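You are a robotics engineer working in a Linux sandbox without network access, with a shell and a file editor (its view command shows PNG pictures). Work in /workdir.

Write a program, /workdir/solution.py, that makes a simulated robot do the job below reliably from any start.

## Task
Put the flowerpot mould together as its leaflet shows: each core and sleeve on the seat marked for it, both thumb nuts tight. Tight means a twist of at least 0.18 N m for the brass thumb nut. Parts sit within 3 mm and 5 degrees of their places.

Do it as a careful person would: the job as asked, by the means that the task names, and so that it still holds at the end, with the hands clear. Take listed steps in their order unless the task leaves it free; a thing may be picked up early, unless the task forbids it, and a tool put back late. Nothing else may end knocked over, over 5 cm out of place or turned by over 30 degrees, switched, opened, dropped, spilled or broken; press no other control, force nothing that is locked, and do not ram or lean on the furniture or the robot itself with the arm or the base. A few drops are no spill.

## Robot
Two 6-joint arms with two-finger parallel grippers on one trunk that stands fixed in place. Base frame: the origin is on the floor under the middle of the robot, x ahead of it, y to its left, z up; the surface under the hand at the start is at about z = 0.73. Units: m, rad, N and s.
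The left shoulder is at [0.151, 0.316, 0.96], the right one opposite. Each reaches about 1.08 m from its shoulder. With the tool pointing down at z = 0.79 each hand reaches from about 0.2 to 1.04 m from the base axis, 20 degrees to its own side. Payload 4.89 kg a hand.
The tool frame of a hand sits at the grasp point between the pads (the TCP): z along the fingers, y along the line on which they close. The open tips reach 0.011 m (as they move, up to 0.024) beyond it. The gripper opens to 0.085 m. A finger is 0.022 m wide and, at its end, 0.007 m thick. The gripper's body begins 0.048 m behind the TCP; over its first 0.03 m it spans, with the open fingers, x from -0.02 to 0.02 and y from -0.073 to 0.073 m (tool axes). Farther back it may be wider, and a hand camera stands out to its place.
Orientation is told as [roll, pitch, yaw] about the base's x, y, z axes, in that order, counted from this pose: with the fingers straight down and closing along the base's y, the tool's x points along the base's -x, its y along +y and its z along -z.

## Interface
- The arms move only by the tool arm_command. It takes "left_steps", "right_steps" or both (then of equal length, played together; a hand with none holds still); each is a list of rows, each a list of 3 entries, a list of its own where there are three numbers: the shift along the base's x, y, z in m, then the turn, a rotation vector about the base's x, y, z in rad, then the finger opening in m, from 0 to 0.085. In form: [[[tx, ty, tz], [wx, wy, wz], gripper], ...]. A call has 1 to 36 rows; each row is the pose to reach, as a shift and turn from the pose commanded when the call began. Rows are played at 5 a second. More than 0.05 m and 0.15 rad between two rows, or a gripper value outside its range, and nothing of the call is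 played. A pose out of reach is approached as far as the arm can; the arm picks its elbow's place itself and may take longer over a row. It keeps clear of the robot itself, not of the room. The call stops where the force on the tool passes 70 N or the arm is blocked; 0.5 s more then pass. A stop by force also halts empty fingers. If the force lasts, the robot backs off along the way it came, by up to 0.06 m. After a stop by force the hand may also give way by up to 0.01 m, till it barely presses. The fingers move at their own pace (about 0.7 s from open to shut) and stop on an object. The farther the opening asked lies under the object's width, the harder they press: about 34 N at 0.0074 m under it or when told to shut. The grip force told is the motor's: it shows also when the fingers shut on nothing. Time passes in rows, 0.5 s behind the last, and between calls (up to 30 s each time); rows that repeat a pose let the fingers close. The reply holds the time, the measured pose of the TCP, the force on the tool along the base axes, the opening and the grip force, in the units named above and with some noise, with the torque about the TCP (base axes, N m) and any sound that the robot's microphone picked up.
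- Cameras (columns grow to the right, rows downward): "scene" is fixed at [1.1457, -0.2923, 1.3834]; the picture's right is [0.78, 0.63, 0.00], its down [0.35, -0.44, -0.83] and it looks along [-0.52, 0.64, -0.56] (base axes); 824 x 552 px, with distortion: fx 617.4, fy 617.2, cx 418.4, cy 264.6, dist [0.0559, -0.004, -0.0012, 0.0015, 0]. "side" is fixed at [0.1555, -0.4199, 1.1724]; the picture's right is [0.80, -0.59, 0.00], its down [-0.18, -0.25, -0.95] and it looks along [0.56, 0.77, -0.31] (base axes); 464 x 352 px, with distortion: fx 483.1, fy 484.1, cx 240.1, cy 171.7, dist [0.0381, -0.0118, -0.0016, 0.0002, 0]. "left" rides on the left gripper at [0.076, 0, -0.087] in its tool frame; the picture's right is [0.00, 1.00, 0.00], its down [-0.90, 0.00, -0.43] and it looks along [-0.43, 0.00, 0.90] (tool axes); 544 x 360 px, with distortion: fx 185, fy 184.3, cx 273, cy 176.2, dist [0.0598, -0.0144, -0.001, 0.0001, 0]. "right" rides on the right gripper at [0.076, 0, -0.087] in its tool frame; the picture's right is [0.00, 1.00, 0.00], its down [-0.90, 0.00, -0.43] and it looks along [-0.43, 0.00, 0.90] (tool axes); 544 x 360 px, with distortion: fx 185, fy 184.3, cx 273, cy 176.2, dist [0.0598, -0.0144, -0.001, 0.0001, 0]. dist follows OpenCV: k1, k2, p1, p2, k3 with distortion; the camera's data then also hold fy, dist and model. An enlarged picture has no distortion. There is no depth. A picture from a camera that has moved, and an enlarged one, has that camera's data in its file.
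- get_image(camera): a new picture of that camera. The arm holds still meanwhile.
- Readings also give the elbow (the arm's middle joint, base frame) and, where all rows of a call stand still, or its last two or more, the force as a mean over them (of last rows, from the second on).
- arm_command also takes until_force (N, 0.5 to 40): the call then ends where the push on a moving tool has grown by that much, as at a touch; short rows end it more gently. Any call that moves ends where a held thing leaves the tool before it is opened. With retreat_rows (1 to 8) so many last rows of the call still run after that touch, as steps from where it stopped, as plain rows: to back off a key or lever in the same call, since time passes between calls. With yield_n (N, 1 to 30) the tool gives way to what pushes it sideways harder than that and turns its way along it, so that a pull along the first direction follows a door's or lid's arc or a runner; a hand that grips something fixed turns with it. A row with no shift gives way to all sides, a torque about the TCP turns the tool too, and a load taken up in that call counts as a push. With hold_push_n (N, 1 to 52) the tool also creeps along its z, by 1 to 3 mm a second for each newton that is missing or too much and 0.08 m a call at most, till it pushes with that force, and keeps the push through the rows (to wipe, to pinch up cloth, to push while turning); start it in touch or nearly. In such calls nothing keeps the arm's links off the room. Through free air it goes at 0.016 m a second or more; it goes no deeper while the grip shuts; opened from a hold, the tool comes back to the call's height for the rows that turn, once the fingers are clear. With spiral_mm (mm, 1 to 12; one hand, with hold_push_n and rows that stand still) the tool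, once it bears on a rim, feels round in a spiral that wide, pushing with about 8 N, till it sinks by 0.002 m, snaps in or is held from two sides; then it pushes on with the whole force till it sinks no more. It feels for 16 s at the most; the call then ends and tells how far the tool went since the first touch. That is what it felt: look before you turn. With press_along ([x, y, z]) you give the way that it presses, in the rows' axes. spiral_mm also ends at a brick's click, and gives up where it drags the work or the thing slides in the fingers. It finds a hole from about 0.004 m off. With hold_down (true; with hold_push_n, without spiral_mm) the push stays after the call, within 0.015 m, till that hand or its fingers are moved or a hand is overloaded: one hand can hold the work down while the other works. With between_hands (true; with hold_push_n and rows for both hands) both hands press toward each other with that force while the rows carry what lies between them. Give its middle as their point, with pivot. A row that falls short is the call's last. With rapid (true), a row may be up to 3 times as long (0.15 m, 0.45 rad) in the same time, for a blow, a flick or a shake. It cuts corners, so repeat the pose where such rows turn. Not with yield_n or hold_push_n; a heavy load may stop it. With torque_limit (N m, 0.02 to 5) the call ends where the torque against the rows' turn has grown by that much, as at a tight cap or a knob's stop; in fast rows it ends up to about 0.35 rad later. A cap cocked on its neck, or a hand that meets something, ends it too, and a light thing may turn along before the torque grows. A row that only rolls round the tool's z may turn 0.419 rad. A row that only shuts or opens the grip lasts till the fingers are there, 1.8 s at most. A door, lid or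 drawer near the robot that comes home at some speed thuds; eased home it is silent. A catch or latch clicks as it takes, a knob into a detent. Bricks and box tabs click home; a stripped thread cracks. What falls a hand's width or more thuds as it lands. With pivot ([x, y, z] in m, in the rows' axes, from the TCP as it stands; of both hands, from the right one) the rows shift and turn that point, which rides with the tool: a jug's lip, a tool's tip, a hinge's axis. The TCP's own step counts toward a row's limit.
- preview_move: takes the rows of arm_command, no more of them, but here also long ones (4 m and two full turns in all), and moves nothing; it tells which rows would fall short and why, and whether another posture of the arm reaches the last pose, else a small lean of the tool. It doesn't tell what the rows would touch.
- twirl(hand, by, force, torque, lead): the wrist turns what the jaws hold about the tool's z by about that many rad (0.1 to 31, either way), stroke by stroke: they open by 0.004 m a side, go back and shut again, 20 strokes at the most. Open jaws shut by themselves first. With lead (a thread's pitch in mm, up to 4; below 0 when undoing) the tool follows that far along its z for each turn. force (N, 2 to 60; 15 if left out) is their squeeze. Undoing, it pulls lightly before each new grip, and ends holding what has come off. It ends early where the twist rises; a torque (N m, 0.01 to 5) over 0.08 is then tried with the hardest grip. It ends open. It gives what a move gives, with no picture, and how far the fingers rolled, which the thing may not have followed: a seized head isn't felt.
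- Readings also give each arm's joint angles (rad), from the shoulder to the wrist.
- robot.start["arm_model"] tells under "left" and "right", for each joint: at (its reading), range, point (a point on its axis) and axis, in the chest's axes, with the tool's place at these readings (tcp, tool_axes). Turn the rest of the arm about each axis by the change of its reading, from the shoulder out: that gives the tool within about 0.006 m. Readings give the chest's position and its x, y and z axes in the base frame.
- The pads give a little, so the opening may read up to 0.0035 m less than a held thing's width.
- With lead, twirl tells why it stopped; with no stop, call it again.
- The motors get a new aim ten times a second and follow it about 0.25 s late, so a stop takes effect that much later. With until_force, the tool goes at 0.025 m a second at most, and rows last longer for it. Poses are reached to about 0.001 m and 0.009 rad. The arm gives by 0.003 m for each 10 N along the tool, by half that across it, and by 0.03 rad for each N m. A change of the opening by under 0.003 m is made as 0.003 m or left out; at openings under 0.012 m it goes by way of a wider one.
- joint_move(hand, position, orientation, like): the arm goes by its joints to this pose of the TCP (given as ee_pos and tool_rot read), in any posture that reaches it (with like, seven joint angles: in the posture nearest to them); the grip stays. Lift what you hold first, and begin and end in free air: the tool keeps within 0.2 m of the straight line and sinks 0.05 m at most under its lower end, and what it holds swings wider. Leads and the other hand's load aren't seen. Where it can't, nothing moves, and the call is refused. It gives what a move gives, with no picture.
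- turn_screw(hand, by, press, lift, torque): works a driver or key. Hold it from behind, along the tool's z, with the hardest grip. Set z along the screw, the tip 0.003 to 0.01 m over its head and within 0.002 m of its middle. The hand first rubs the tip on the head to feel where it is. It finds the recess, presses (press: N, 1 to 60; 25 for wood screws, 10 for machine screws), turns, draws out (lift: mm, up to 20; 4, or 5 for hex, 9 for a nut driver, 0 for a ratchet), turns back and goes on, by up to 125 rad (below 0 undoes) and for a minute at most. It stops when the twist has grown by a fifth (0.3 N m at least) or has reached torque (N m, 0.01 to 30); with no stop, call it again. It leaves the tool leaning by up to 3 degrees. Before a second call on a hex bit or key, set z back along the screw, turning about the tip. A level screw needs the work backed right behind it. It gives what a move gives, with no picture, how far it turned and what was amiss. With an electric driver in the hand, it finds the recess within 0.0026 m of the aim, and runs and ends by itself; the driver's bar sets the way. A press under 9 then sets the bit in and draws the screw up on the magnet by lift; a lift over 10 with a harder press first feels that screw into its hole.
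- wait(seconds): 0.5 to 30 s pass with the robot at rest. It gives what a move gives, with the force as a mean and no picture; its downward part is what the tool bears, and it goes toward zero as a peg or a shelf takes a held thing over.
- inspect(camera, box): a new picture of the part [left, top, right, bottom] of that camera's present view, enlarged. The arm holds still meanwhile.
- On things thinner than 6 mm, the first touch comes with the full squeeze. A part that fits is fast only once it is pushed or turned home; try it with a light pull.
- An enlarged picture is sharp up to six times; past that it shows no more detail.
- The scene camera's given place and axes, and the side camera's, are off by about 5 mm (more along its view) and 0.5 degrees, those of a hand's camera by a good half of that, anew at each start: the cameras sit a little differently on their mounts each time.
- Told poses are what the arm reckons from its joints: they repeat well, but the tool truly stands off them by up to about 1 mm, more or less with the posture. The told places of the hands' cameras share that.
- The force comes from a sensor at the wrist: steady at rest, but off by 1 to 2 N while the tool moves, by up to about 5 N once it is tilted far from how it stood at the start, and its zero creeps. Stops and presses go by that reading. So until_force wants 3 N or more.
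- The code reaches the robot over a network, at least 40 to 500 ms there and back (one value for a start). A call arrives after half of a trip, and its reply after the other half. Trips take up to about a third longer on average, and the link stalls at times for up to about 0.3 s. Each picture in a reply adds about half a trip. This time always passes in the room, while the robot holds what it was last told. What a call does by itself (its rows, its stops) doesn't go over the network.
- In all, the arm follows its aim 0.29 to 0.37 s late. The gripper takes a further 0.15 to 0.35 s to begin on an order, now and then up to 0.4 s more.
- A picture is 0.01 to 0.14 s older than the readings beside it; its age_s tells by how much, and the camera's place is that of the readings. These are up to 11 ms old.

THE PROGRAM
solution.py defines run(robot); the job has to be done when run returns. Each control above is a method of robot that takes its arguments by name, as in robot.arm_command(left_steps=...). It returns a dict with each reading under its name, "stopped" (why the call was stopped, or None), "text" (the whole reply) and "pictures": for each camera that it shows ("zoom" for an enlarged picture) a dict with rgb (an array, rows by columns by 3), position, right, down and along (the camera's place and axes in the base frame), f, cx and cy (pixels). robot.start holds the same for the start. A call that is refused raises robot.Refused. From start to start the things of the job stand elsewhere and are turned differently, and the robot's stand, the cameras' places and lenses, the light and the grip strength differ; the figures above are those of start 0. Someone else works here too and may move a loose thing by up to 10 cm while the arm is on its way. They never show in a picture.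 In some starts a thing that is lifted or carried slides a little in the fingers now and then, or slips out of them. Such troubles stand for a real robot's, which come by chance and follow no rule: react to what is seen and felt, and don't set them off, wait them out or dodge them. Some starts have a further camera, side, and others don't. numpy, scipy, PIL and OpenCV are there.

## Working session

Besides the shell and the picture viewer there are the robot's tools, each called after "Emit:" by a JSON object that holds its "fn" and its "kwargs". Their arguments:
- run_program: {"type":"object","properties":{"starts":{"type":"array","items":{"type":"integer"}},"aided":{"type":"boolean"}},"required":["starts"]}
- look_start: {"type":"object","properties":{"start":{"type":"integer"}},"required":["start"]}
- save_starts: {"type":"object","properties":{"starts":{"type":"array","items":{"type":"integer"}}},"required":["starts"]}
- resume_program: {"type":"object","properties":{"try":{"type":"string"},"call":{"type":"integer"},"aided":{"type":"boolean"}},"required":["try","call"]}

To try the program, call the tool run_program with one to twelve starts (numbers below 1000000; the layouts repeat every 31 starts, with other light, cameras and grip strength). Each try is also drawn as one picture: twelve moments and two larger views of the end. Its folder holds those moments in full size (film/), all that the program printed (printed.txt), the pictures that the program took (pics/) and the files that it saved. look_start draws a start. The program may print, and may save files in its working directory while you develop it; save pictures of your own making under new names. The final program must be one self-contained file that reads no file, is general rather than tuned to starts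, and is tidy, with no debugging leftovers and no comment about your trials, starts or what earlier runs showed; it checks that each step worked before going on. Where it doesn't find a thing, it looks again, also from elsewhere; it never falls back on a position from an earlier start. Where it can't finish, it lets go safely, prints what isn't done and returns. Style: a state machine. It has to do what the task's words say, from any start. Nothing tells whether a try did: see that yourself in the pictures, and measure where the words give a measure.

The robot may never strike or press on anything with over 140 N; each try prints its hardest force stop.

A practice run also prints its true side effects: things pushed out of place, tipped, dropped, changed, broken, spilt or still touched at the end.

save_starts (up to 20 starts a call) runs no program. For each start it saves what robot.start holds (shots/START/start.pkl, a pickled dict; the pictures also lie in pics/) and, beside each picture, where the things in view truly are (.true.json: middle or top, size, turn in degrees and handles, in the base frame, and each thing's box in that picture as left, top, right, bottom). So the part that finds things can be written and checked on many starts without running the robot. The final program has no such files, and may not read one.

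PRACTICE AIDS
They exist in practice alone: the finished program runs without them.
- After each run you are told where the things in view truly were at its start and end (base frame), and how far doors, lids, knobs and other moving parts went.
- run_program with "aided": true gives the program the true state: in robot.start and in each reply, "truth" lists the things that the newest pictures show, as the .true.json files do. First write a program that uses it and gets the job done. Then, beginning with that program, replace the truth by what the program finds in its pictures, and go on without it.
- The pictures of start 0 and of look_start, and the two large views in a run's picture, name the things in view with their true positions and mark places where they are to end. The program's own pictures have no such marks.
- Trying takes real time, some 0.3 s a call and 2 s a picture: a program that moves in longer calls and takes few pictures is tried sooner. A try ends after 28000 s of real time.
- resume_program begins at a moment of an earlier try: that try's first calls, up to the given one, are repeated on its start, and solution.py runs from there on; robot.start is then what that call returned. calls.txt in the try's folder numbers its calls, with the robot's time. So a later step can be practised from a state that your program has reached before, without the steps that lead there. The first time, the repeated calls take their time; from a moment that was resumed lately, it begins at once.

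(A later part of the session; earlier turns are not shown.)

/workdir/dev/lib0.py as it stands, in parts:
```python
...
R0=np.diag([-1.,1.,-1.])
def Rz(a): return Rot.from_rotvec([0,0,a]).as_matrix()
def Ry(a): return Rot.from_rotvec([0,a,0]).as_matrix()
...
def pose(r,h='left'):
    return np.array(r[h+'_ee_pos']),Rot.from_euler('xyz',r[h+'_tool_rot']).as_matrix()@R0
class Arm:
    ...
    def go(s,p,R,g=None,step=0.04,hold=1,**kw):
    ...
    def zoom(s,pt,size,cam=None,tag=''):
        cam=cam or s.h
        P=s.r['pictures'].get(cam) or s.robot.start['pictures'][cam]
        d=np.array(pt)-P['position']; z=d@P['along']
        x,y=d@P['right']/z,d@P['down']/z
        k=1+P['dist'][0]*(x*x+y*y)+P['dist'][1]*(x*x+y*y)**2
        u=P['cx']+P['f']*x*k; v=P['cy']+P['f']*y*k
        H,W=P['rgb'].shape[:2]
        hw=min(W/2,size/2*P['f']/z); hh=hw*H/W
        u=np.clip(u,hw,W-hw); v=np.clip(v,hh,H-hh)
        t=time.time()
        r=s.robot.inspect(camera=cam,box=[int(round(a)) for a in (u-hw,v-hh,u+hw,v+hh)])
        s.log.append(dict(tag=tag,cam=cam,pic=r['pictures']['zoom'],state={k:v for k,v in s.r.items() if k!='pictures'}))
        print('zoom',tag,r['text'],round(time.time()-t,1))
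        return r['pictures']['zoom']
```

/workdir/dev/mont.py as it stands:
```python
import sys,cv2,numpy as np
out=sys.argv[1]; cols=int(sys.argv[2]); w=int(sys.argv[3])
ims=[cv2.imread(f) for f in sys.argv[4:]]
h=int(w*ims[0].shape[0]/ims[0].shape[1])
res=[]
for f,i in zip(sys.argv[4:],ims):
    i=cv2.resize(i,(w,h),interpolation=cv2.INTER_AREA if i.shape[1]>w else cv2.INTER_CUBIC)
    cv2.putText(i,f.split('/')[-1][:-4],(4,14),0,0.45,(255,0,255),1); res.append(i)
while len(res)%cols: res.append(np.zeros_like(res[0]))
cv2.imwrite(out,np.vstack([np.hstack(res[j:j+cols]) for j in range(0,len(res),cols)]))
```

View /workdir/dev/m.png

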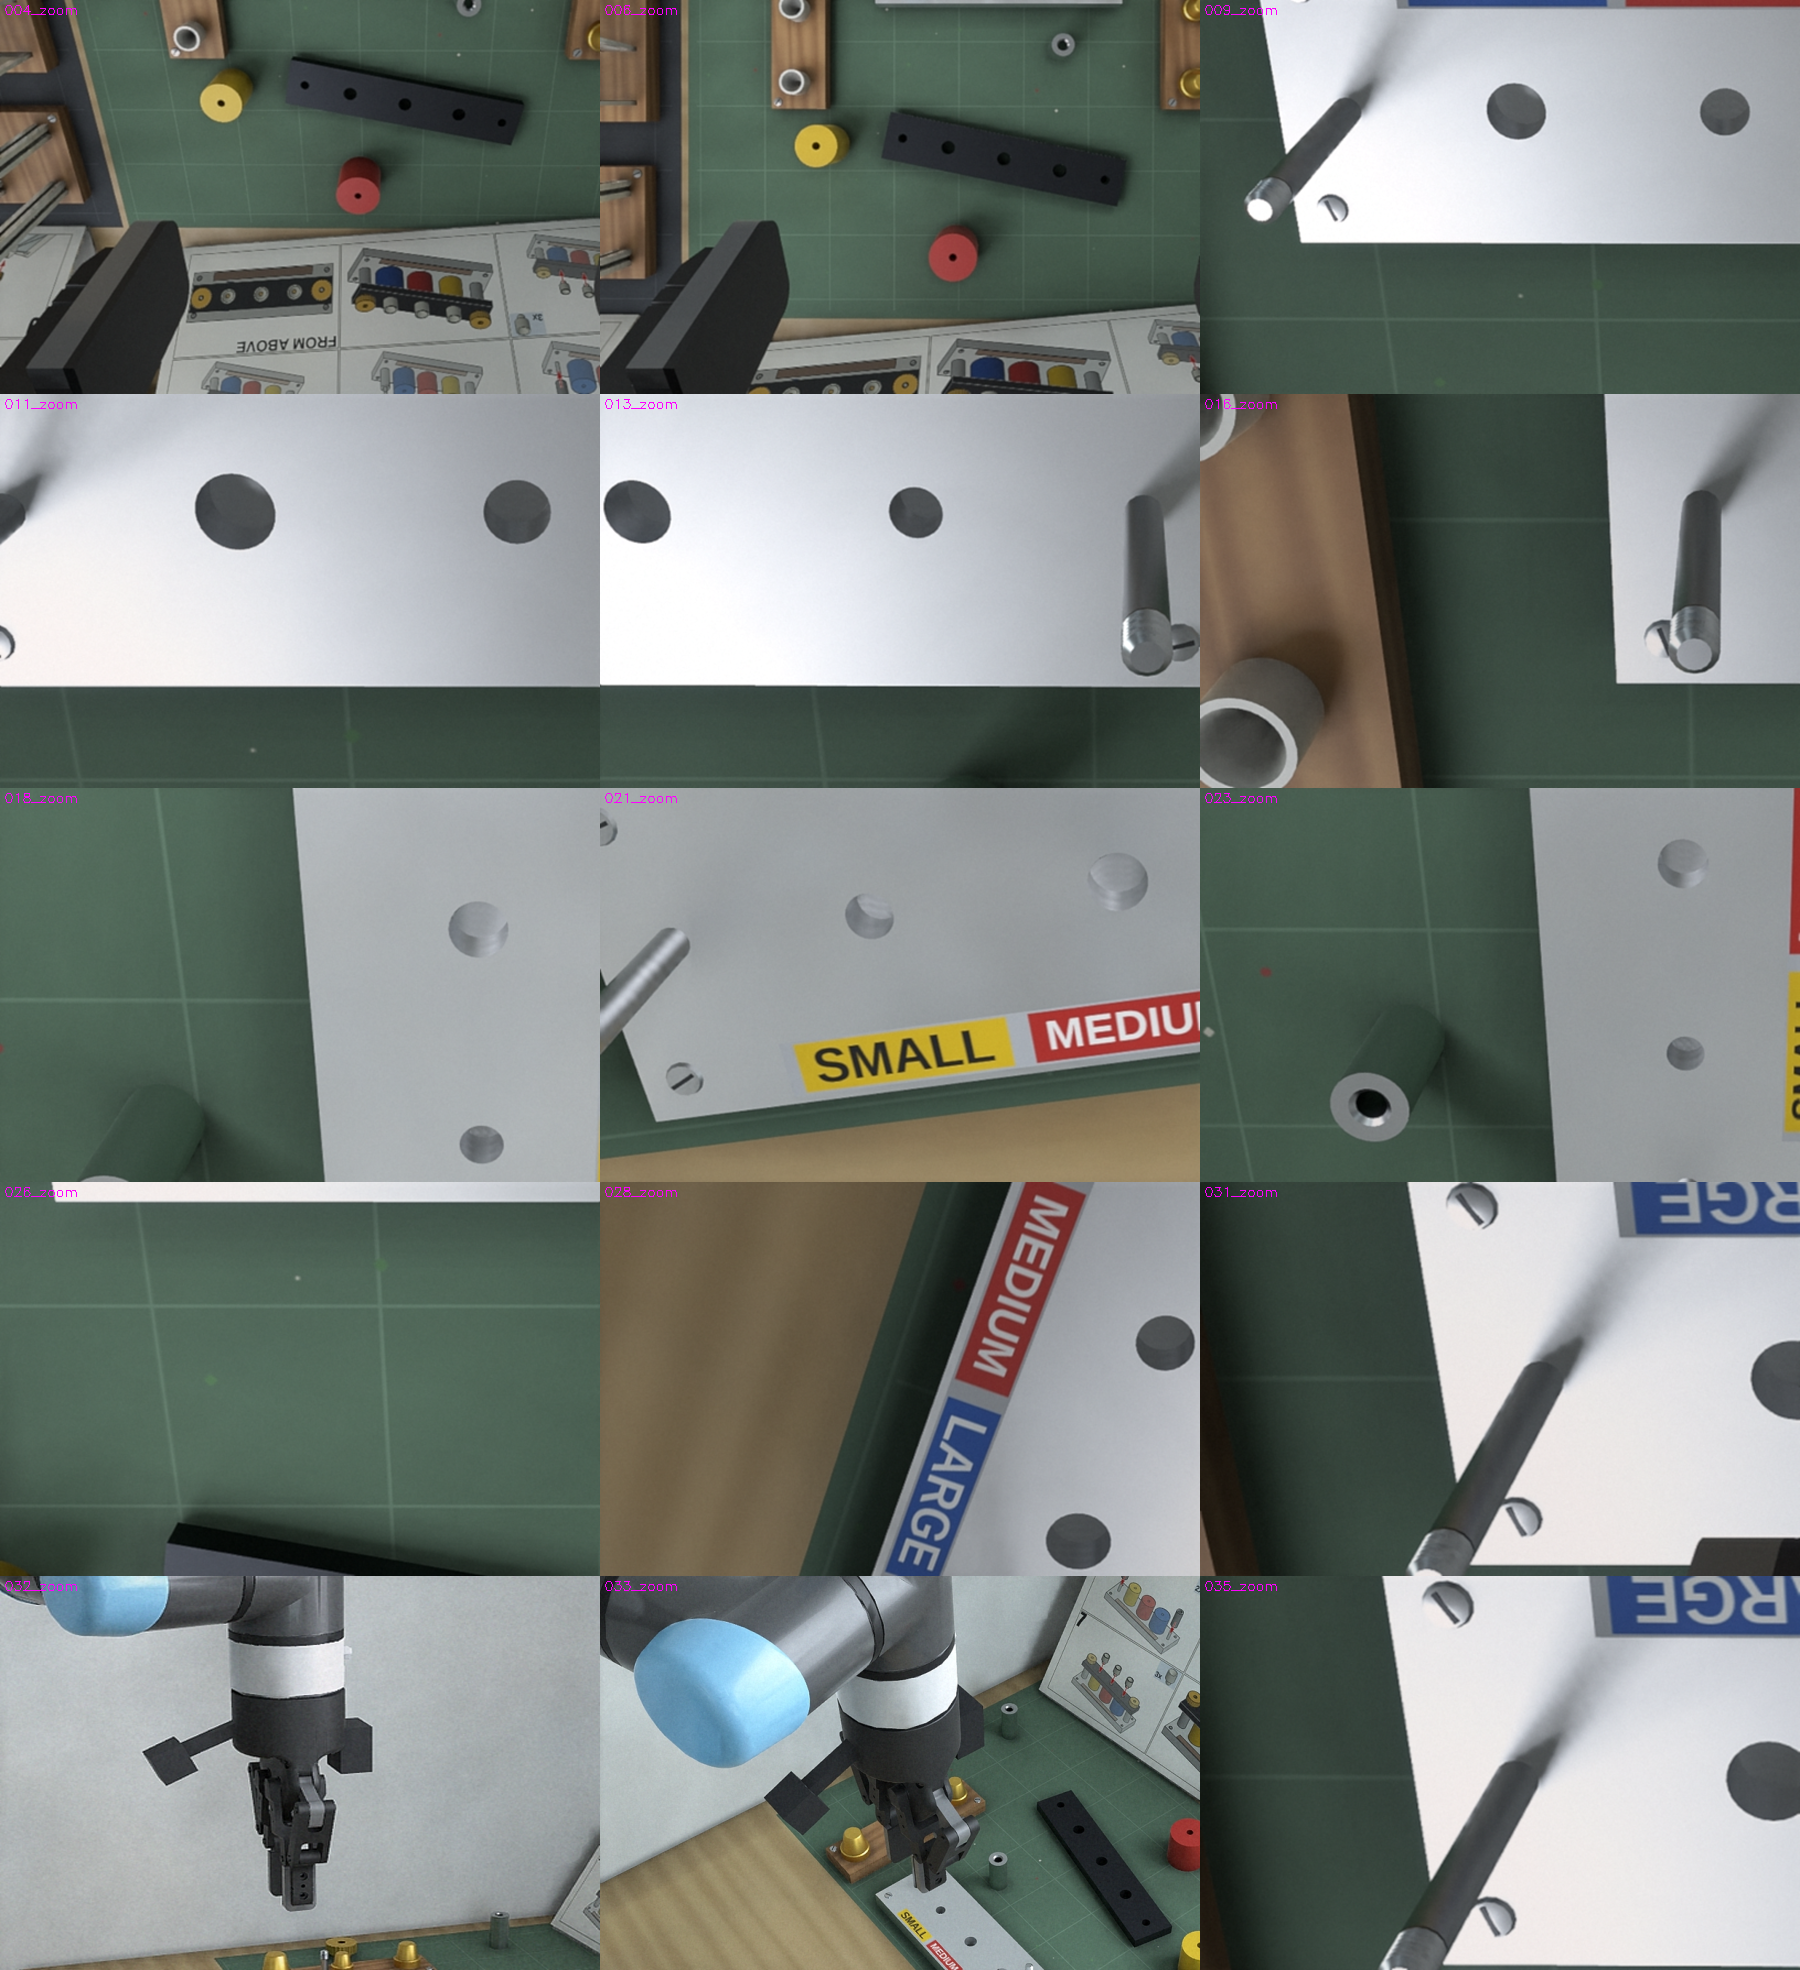

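```bash
cd /workdir; python3 - <<'E'
s=open('dev/lib0.py').read()
s=s.replace("""        P=s.r['pictures'].get(cam) or s.robot.start['pictures'][cam]
""","""        P=dict(s.robot.start['pictures'][cam])
        if cam==s.h:
            p0,Ra=pose(s.robot.start,s.h); p1,Rb=pose(s.r,s.h); T=Rb@Ra.T
            P['position']=p1+T@(P['position']-p0)
            for k in ('right','down','along'): P[k]=T@P[k]
""")
s=s.replace("print('zoom',tag,r['text'],round(time.time()-t,1))","")
s+='''
    def full(s,tag='',cam=None):
        cam=cam or s.h
        r=s.robot.get_image(camera=cam)
        s.log.append(dict(tag=tag,cam=cam,pic=r['pictures'][cam],state={k:v for k,v in s.r.items() if k!='pictures'}))
        return r
'''
open('dev/lib0.py','w').write(s)
E
cat dev/lib0.py > solution.py; cat >> solution.py <<'E'
def run(robot):
    L=Arm(robot); Rr=Arm(robot,'right')
    Rr.go([0.45,-0.35,1.08],R0)
    c=np.array([0.49,0.405,0.745])
    L.go([0.60,0.40,1.05],R0)
    r=L.full('survey'); print(r['text'],r.keys())
    L.go([0.65,0.40,1.05],Ry(0.44)@R0)
    L.full('survey')
    for yaw,z,dx,dy in [(0,0.86,0.0,0),(0,0.84,0.06,0),(0,0.82,0.02,0.075),(0,0.82,0.02,-0.075),(1.57,0.86,0,0.05),(2.7,0.86,0,0),(1.57,0.83,0,-0.03),(0,0.90,0.05,0),(-1.2,0.86,0,0)]:
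        L.go([c[0]+dx,c[1]+dy,z],Rz(yaw)@R0)
        L.zoom(c,0.22 if abs(yaw)<1 else 0.3,tag='plate')
    for p,sz in [((0.478,0.55,0.75),0.06),((0.533,0.55,0.75),0.06),((0.588,0.55,0.75),0.06),((0.553,0.619,0.74),0.06),((0.562,0.451,0.76),0.06),((0.645,0.409,0.74),0.22),((0.714,0.373,0.76),0.08),((0.634,0.275,0.76),0.08),((0.533,0.255,0.75),0.06),((0.372,0.428,0.74),0.06)]:
        L.go([p[0],min(p[1],0.56),0.83],R0)
        L.zoom(p,sz,tag='part')
    L.go([0.40,0.4,0.90],R0,g=0.03)
    L.zoom(pose(L.r)[0],0.07,tag='fingers')
    L.full('f')
    L.go([0.40,0.4,0.90],Rz(-0.65)@R0,g=0.0,hold=4)
    L.zoom(pose(L.r)[0],0.07,tag='fingers')
    L.zoom(pose(L.r)[0]+[0,0,0.12],0.45,cam='side',tag='gripper')
    L.go([0.40,0.4,0.90],Rz(0.92)@R0,g=0.0)
    L.zoom(pose(L.r)[0]+[0,0,0.12],0.45,cam='side',tag='gripper')
    L.go([0.40,0.4,0.90],Rz(0.92)@R0,g=0.04)
    L.zoom(pose(L.r)[0]+[0,0,0.12],0.45,cam='side',tag='gripper')
    L.go([0.40,0.4,0.90],Rz(0.92)@R0,g=0.085)
    L.zoom(pose(L.r)[0]+[0,0,0.12],0.45,cam='side',tag='gripper')
    pickle.dump(L.log,open('log.pkl','wb'))
E
```

```text
(no output)
```

Emit:
{"fn": "run_program", "kwargs": {"starts": [1]}}

```text
start 1: the program ran to its end; ended at 78 s after 55 calls; force stops 0; side effects: none; picture: runs/006_start1/film.png
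truly, at the start (base frame, m): small brass core middle [0.533, 0.55, 0.748], turned -90.0 degrees; yellow mould sleeve middle [0.634, 0.275, 0.747], turned -150.0 degrees; white pouring cup middle [0.478, 0.255, 0.745], turned -90.0 degrees; medium brass core middle [0.588, 0.55, 0.749], turned -90.0 degrees; red mould sleeve middle [0.714, 0.373, 0.747], turned 95.0 degrees; white pouring cup middle [0.533, 0.255, 0.745], turned -90.0 degrees; large brass core middle [0.478, 0.55, 0.751], turned -90.0 degrees; blue mould sleeve middle [0.331, 0.222, 0.747], turned 54.0 degrees; white pouring cup middle [0.588, 0.255, 0.745], turned -90.0 degrees; black clamp bar middle [0.645, 0.409, 0.735], turned -102.0 degrees; steel spacer middle [0.688, 0.599, 0.747], turned 131.0 degrees; steel spacer middle [0.562, 0.451, 0.747], turned -46.0 degrees; brass thumb nut middle [0.372, 0.428, 0.737], turned 132.0 degrees; brass thumb nut middle [0.553, 0.619, 0.737], turned 123.0 degrees; glazed wall pane middle [0.561, 0.085, 0.789], turned -90.0 degrees; glazed wall pane middle [0.525, 0.085, 0.789], turned -90.0 degrees
truly, at the end (base frame, m): small brass core middle [0.533, 0.55, 0.748], turned -90.0 degrees; yellow mould sleeve middle [0.634, 0.275, 0.747], turned -150.0 degrees; white pouring cup middle [0.478, 0.255, 0.745], turned -90.0 degrees; medium brass core middle [0.588, 0.55, 0.749], turned -90.0 degrees; red mould sleeve middle [0.714, 0.373, 0.747], turned 95.0 degrees; white pouring cup middle [0.533, 0.255, 0.745], turned -90.0 degrees; large brass core middle [0.478, 0.55, 0.751], turned -90.0 degrees; blue mould sleeve middle [0.331, 0.222, 0.747], turned 54.0 degrees; white pouring cup middle [0.588, 0.255, 0.745], turned -90.0 degrees; black clamp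 bar middle [0.645, 0.409, 0.735], turned -102.0 degrees; steel spacer middle [0.688, 0.599, 0.747], turned 131.0 degrees; steel spacer middle [0.562, 0.451, 0.747], turned -46.0 degrees; brass thumb nut middle [0.372, 0.428, 0.737], turned 132.0 degrees; brass thumb nut middle [0.553, 0.619, 0.737], turned 123.0 degrees; green door panel middle [0.485, 0.085, 0.789], turned -90.0 degrees; glazed wall pane middle [0.525, 0.085, 0.789], turned -90.0 degrees
 F [-0.3, -0.4, -0.1] op 0.0853 0.2 [] 7.2 t 22.3
go [0.49  0.405 0.86 ] err [ 0.4  0.1 -0.5] [-0.0001  0.0045  0.004 ] None F [0.2, 0.2, 0.1] op 0.0853 0.1 [] 5.3 t 25.7
go [0.49  0.375 0.83 ] err [-0.5 -0.3 -0.1] [ 0.002  0.002 -0.003] None F [-0.3, 0.1, 0.2] op 0.0853 0.2 [] 5.8 t 29.2
go [0.54  0.405 0.9  ] err [ 0.   0.3 -0.4] [-0.002 -0.002 -0.002] None F [0.1, -0.1, -0.4] op 0.0853 0.1 [] 6.9 t 33.4
go [0.49  0.405 0.86 ] err [ 0.6 -0.5  0.8] [ 0.0007 -0.0019 -0.002 ] None F [0.3, 0.0, 0.2] op 0.0853 0.0 [] 4.9 t 37.1
go [0.478 0.55  0.83 ] err [-0.3  0.3  0.1] [-0.     0.003  0.002] None F [-0.3, -0.6, 0.0] op 0.0853 0.0 [] 5.2 t 40.7
go [0.533 0.55  0.83 ] err [ 0.  -0.3 -0.5] [0.    0.005 0.   ] None F [-0.3, -0.2, -0.4] op 0.0853 0.1 [] 2.8 t 42.8
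go [0.588 0.55  0.83 ] err [-40.5  -0.4  -0.1] [0.    0.003 0.   ] stopped in row 3 (left hand): the arm was blocked; the commanded pose is now the measured one F [-0.3, -0.1, 0.1] op 0.0853 0.0 [] 2.0 t 44.6
go [0.553 0.56  0.83 ] err [ -5.3 -21.6  -2.9] [ 0.     0.009 -0.003] stopped in row 2 (left hand): the arm was blocked (forearm on something outside); the commanded pose is now the measured one F [0.4, 0.1, 0.1] op 0.0853 0.1 [] 3.2 t 47.2
go [0.562 0.451 0.83 ] err [ 0.1 -0.6  0.6] [ 0.003 -0.004 -0.003] None F [0.0, 0.4, 0.0] op 0.0853 0.1 [] 3.3 t 49.5
go [0.645 0.409 0.83 ] err [-0.6  0.3 -0.5] [-0.004  0.003 -0.004] None F [-0.5, -0.1, -0.1] op 0.0853 0.1 [] 2.9 t 51.7
go [0.714 0.373 0.83 ] err [0.2 0.3 0.1] [ 0.003 -0.002  0.003] None F [0.2, 0.0, -0.1] op 0.0853 0.0 [] 2.3 t 53.8
go [0.634 0.275 0.83 ] err [0.4 0.2 0.2] [-0.004 -0.     0.005] None F [0.3, 0.0, -0.1] op 0.0853 0.1 [] 3.3 t 56.3
go [0.533 0.255 0.83 ] err [-0.3 -0.4 -0.1] [ 0.002  0.003 -0.004] None F [0.1, -0.1, -0.2] op 0.0853 0.0 [] 2.7 t 58.5
go [0.372 0.428 0.83 ] err [-0.1 -0.1 -0.4] [-0.002 -0.     0.005] None F [0.2, 0.1, 0.1] op 0.0853 0.2 [] 4.4 t 61.4
go [0.4 0.4 0.9] err [ 0.2 -0.1  0.6] [ 0.005 -0.    -0.004] None F [-0.5, 0.0, -0.5] op 0.0304 0.0 [] 3.5 t 63.7
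go [0.4 0.4 0.9] err [ 0.4  0.1 -0.4] [-0.0016  0.0012 -0.003 ] None F [0.1, 0.0, 0.1] op 0.0 30.3 [] 5.2 t 67.4
go [0.4 0.4 0.9] err [-0.1  0.2  0.5] [-0.0028 -0.0004  0.007 ] None F [-0.3, 0.4, 0.1] op 0.0 29.8 [] 6.9 t 72.2
go [0.4 0.4 0.9] err [-0.2  0.2 -0.3] [ 0.0044 -0.0058 -0.002 ] None F [0.1, 0.0, 0.4] op 0.0399 0.1 [] 3.0 t 74.6
go [0.4 0.4 0.9] err [-0.1  0.2  0.4] [-0.0024  0.0018 -0.002 ] None F [0.3, 0.0, -0.5] op 0.0853 0.1 [] 3.7 t 77.1
```

```bash
cd /workdir; d=$(ls -d runs/* | tail -1); echo $d;  head -5 $d/printed.txt; python3 dev/mont.py dev/m.png 4 490 $(ls $d/pics/*.png | grep -v 000_)
```

```text
runs/006_start1
go [ 0.45 -0.35  1.08] err [ 0.1 -0.2 -0.1] [0.004 0.    0.   ] None F [-0.3, 0.3, 0.3] op 0.0853 0.0 [] 6.0 t 3.0
go [0.6  0.4  1.05] err [ 0.4 -0.8  0.4] [0. 0. 0.] None F [-0.1, 0.0, 0.4] op 0.0853 0.1 [] 4.6 t 5.7
taken dict_keys(['stopped', 'text', 'taken', 'pictures'])
go [0.65 0.4  1.05] err [-1.2  0.5 -0.9] [-0.0018 -0.002  -0.0011] None F [0.5, -0.6, 0.3] op 0.0853 0.0 [] 4.3 t 8.1
go [0.49  0.405 0.86 ] err [0.4 0.1 1. ] [-0.002  0.003  0.002] None F [0.5, -0.4, 0.5] op 0.0853 0.1 [] 4.4 t 11.2
```

View /workdir/dev/m.png

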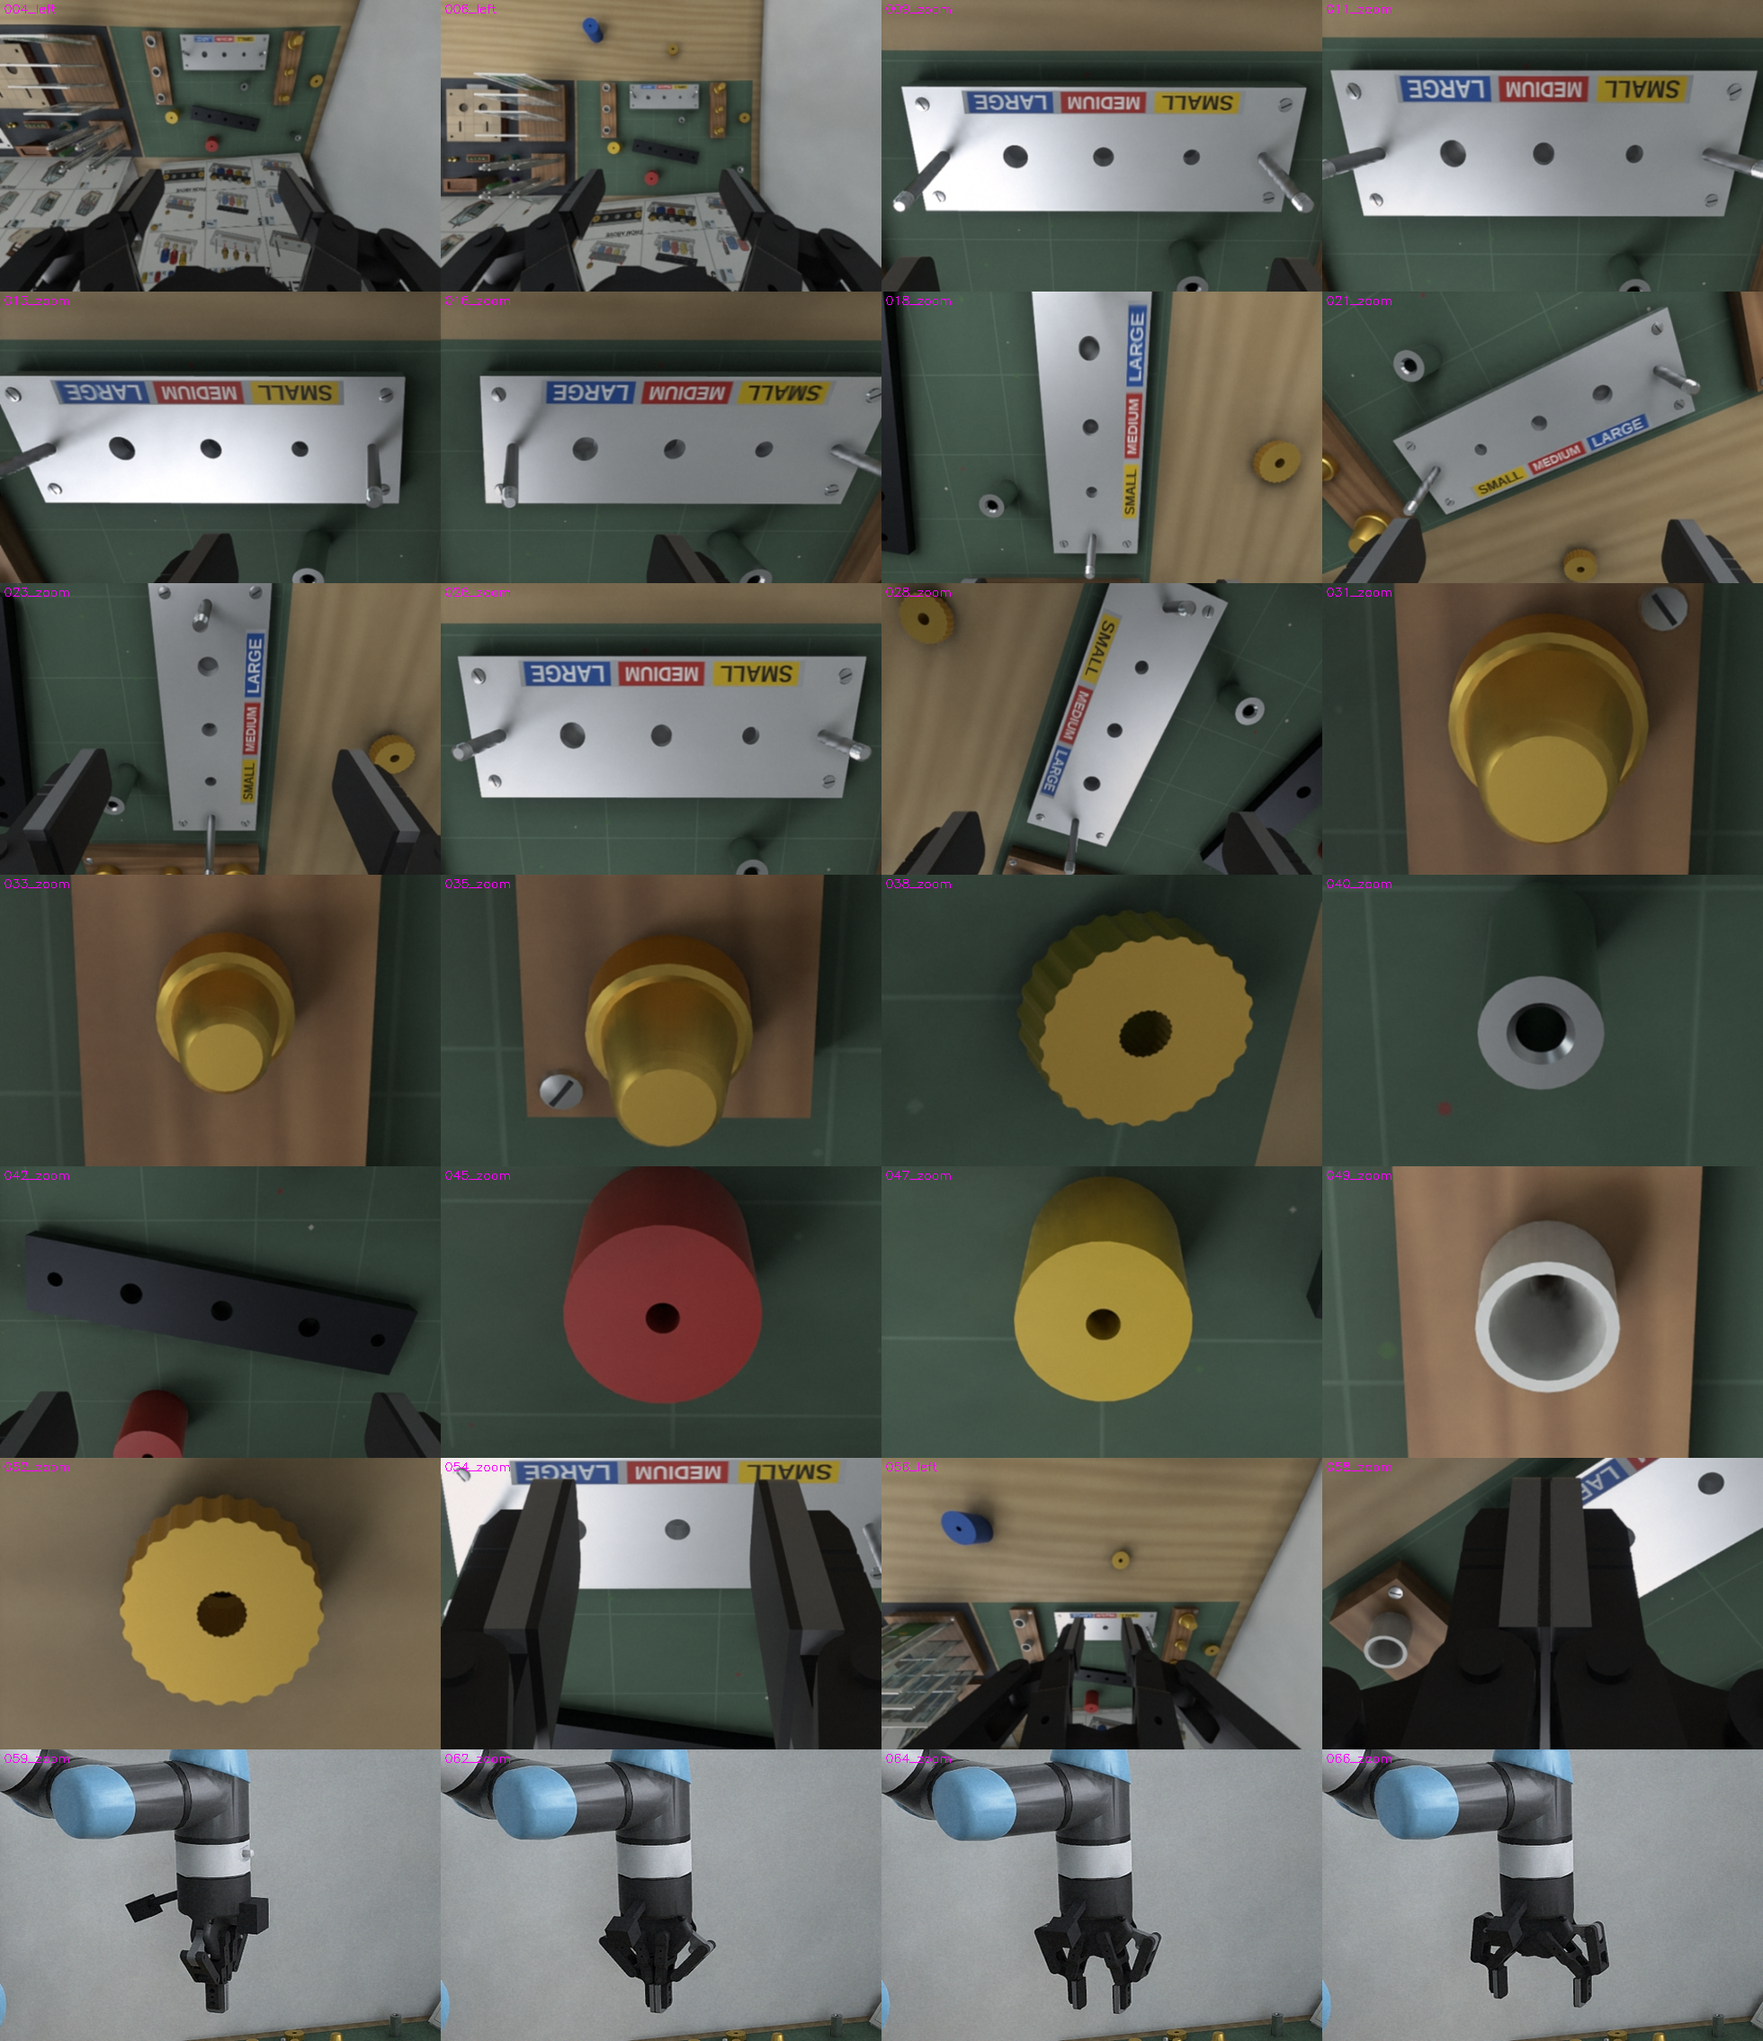

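```bash
cd /workdir; cat > dev/geo.py <<'E'
import pickle,json,cv2,numpy as np
from scipy.spatial.transform import Rotation as Rot
def load(i): return pickle.load(open(f'/workdir/shots/{i}/start.pkl','rb'))
def truth(i):
    th={}
    for c in ('scene','side','left','right'):
        for t in json.load(open(f'/workdir/shots/{i}/pics/000_{c}.true.json'))['things']:
            th[(t['name'],tuple(t['centre']))]=t
    return list(th.values())
def kit(i):
    return np.array([t['centre'][:2] for t in truth(i) if t['name']=='large brass core'][0])
def proj(P,X):
    d=np.asarray(X,float)-P['position']; z=d@P['along']; x=d@P['right']/z; y=d@P['down']/z
    if 'dist' in P:
        k1,k2,p1,p2,_=P['dist']; r2=x*x+y*y; k=1+k1*r2+k2*r2*r2
        x,y=x*k+2*p1*x*y+p2*(r2+2*x*x),y*k+p1*(r2+2*y*y)+2*p2*x*y
    return np.stack([P['cx']+P['f']*x,P['cy']+P.get('fy',P['f'])*y],-1)
def rect(P,x0,x1,y0,y1,z,res):
    # rows: x descending, cols: y descending
    xs=np.arange(x1,x0,-res); ys=np.arange(y1,y0,-res)
    X,Y=np.meshgrid(xs,ys,indexing='ij')
    uv=proj(P,np.stack([X,Y,np.full_like(X,z)],-1)).astype(np.float32)
    return cv2.remap(P['rgb'],uv[...,0],uv[...,1],cv2.INTER_LINEAR)
E
cat > dev/a1.py <<'E'
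from geo import *
ims=[]
for i in range(31):
    k=kit(i); P=load(i)['pictures']['scene']
    im=rect(P,k[0]-0.35,k[0]+0.5,k[1]-0.6,k[1]+0.2,0.73,0.0025)[:,:,::-1].copy()
    cv2.putText(im,str(i),(5,20),0,0.6,(0,0,255),2)
    ims.append(im)
ims.append(np.median(ims,0).astype(np.uint8))
cv2.imwrite('m.png',np.vstack([np.hstack(ims[j:j+6]) for j in range(2,32,6)]))
E
cd dev; python3 a1.py
```

```text
Traceback (most recent call last):
  File "/workdir/dev/a1.py", line 8, in <module>
    ims.append(np.median(ims,0).astype(np.uint8))
               ~~~~~~~~~^^^^^^^
ValueError: setting an array element with a sequence. The requested array has an inhomogeneous shape after 1 dimensions. The detected shape was (31,) + inhomogeneous part.
```

View /workdir/dev/m.png

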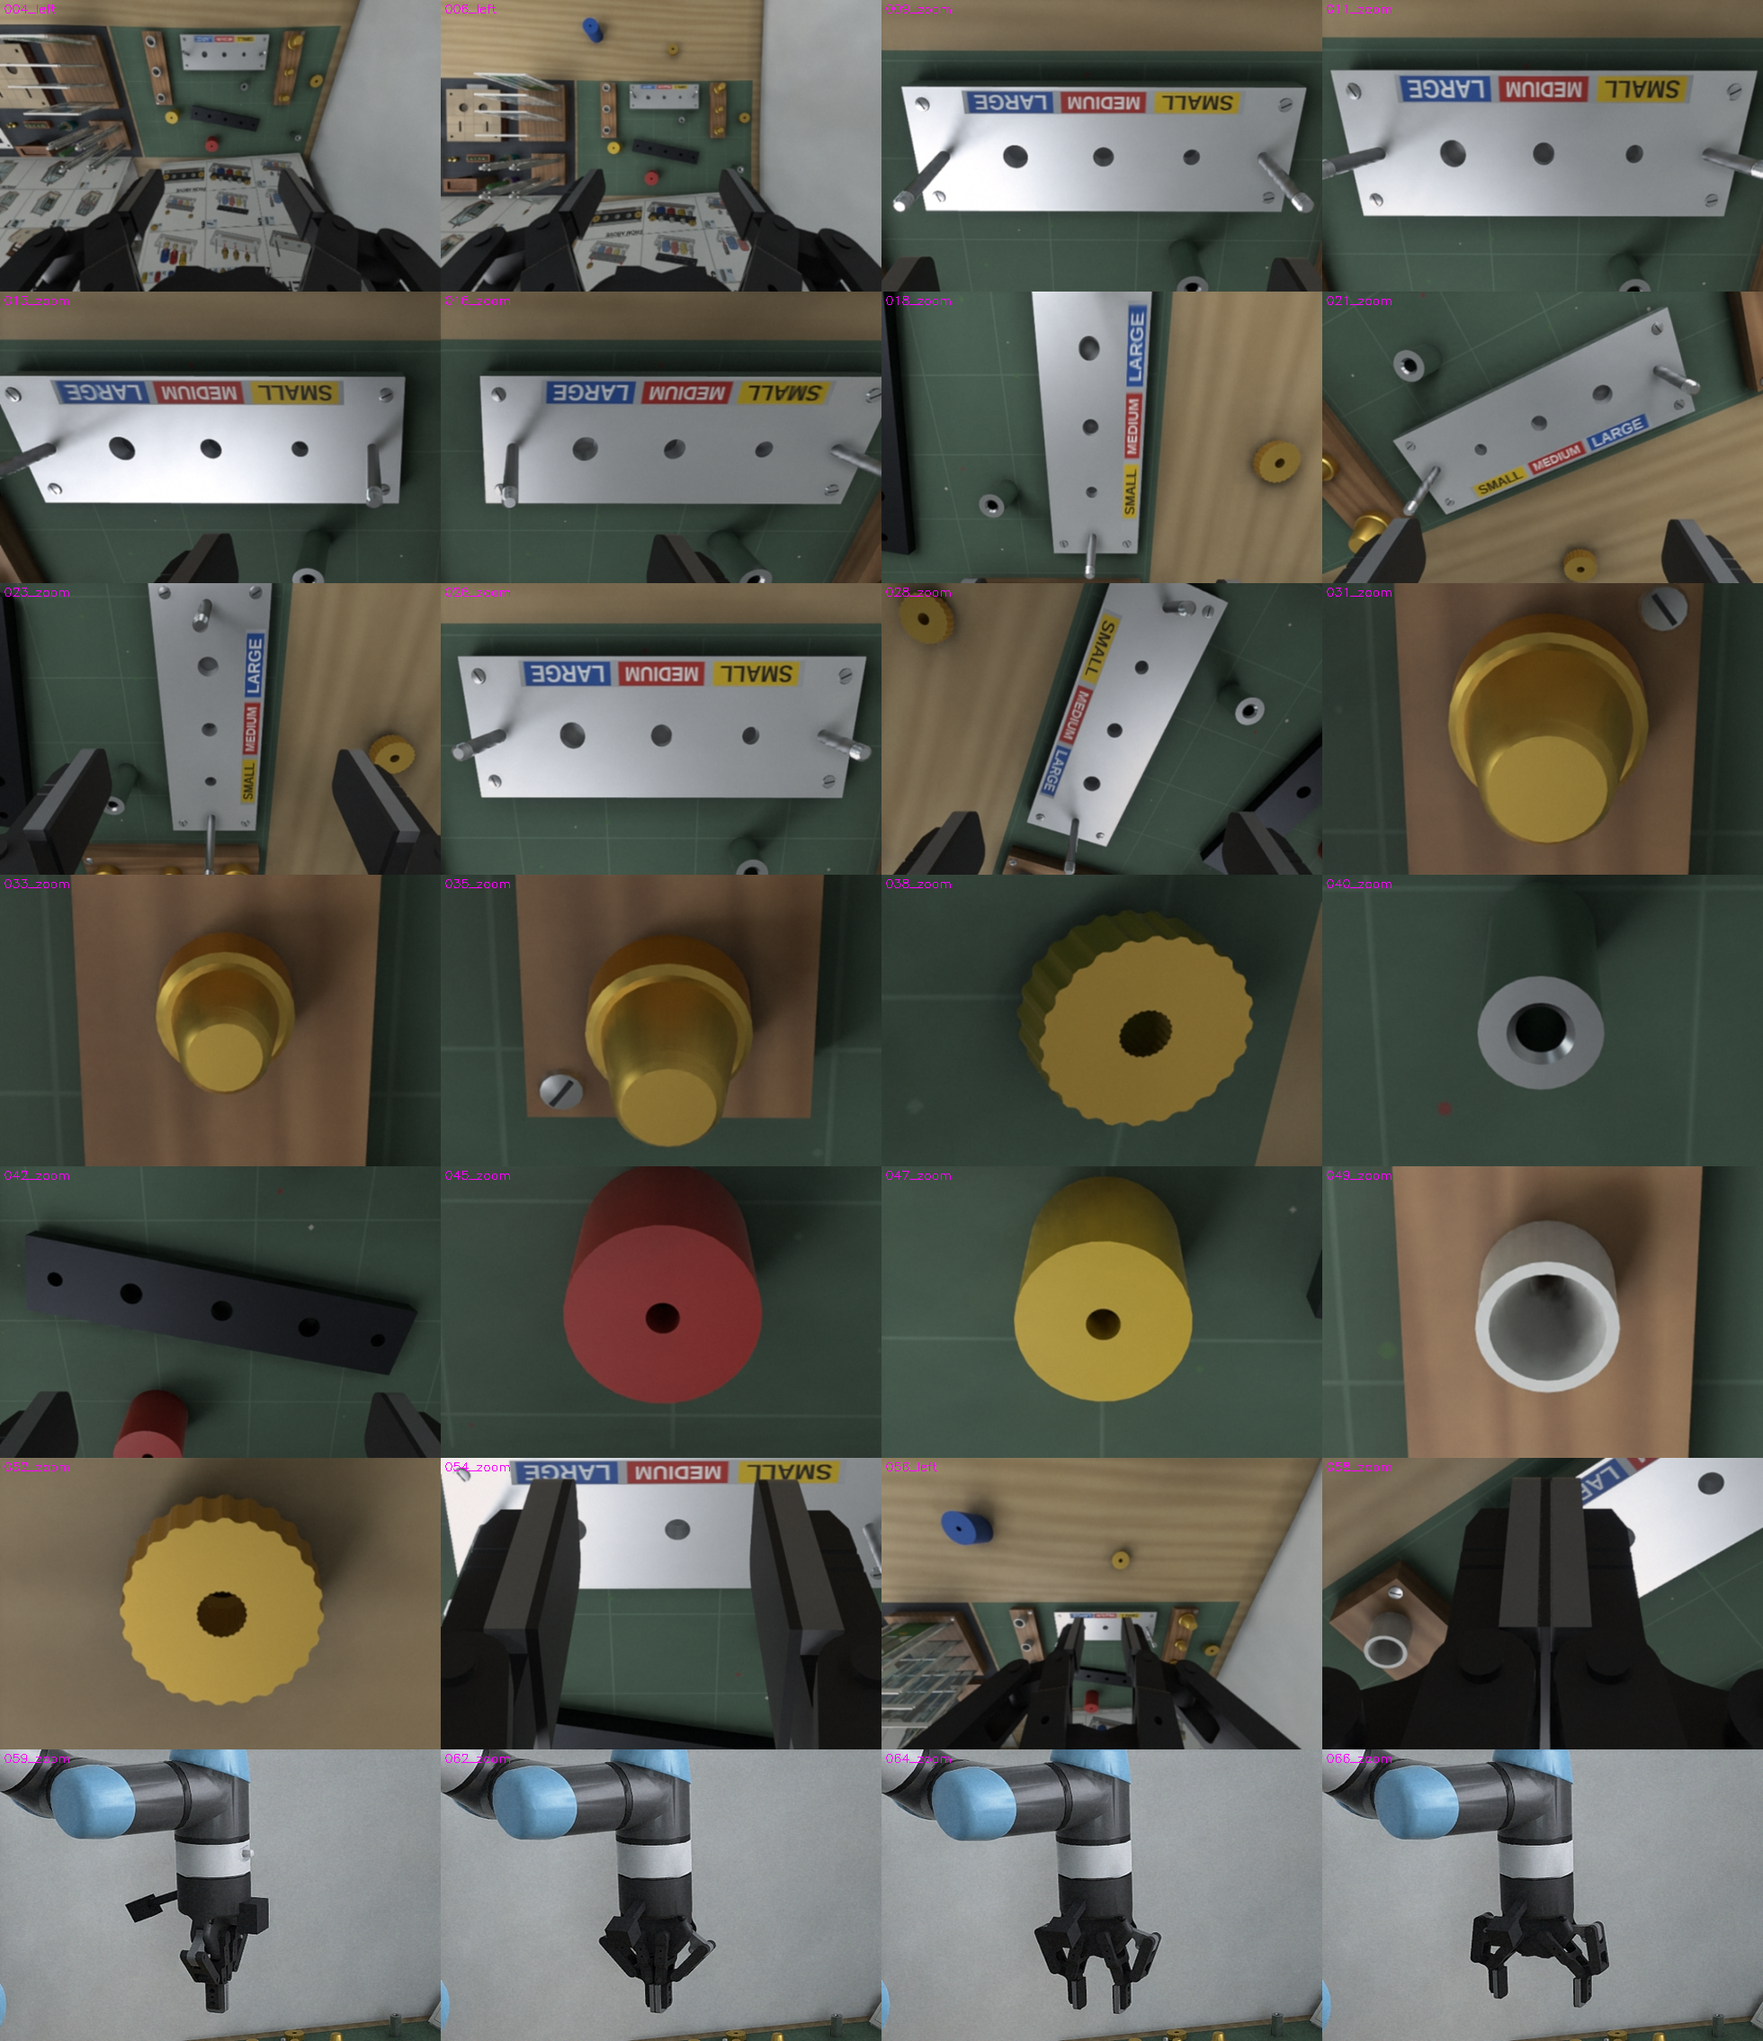

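```bash
cd /workdir/dev; sed -i 's/xs=np.arange(x1,x0,-res); ys=np.arange(y1,y0,-res)/xs=x1-res*np.arange(round((x1-x0)\/res)); ys=y1-res*np.arange(round((y1-y0)\/res))/' geo.py; python3 a1.py && echo ok
```

```text
ok
```

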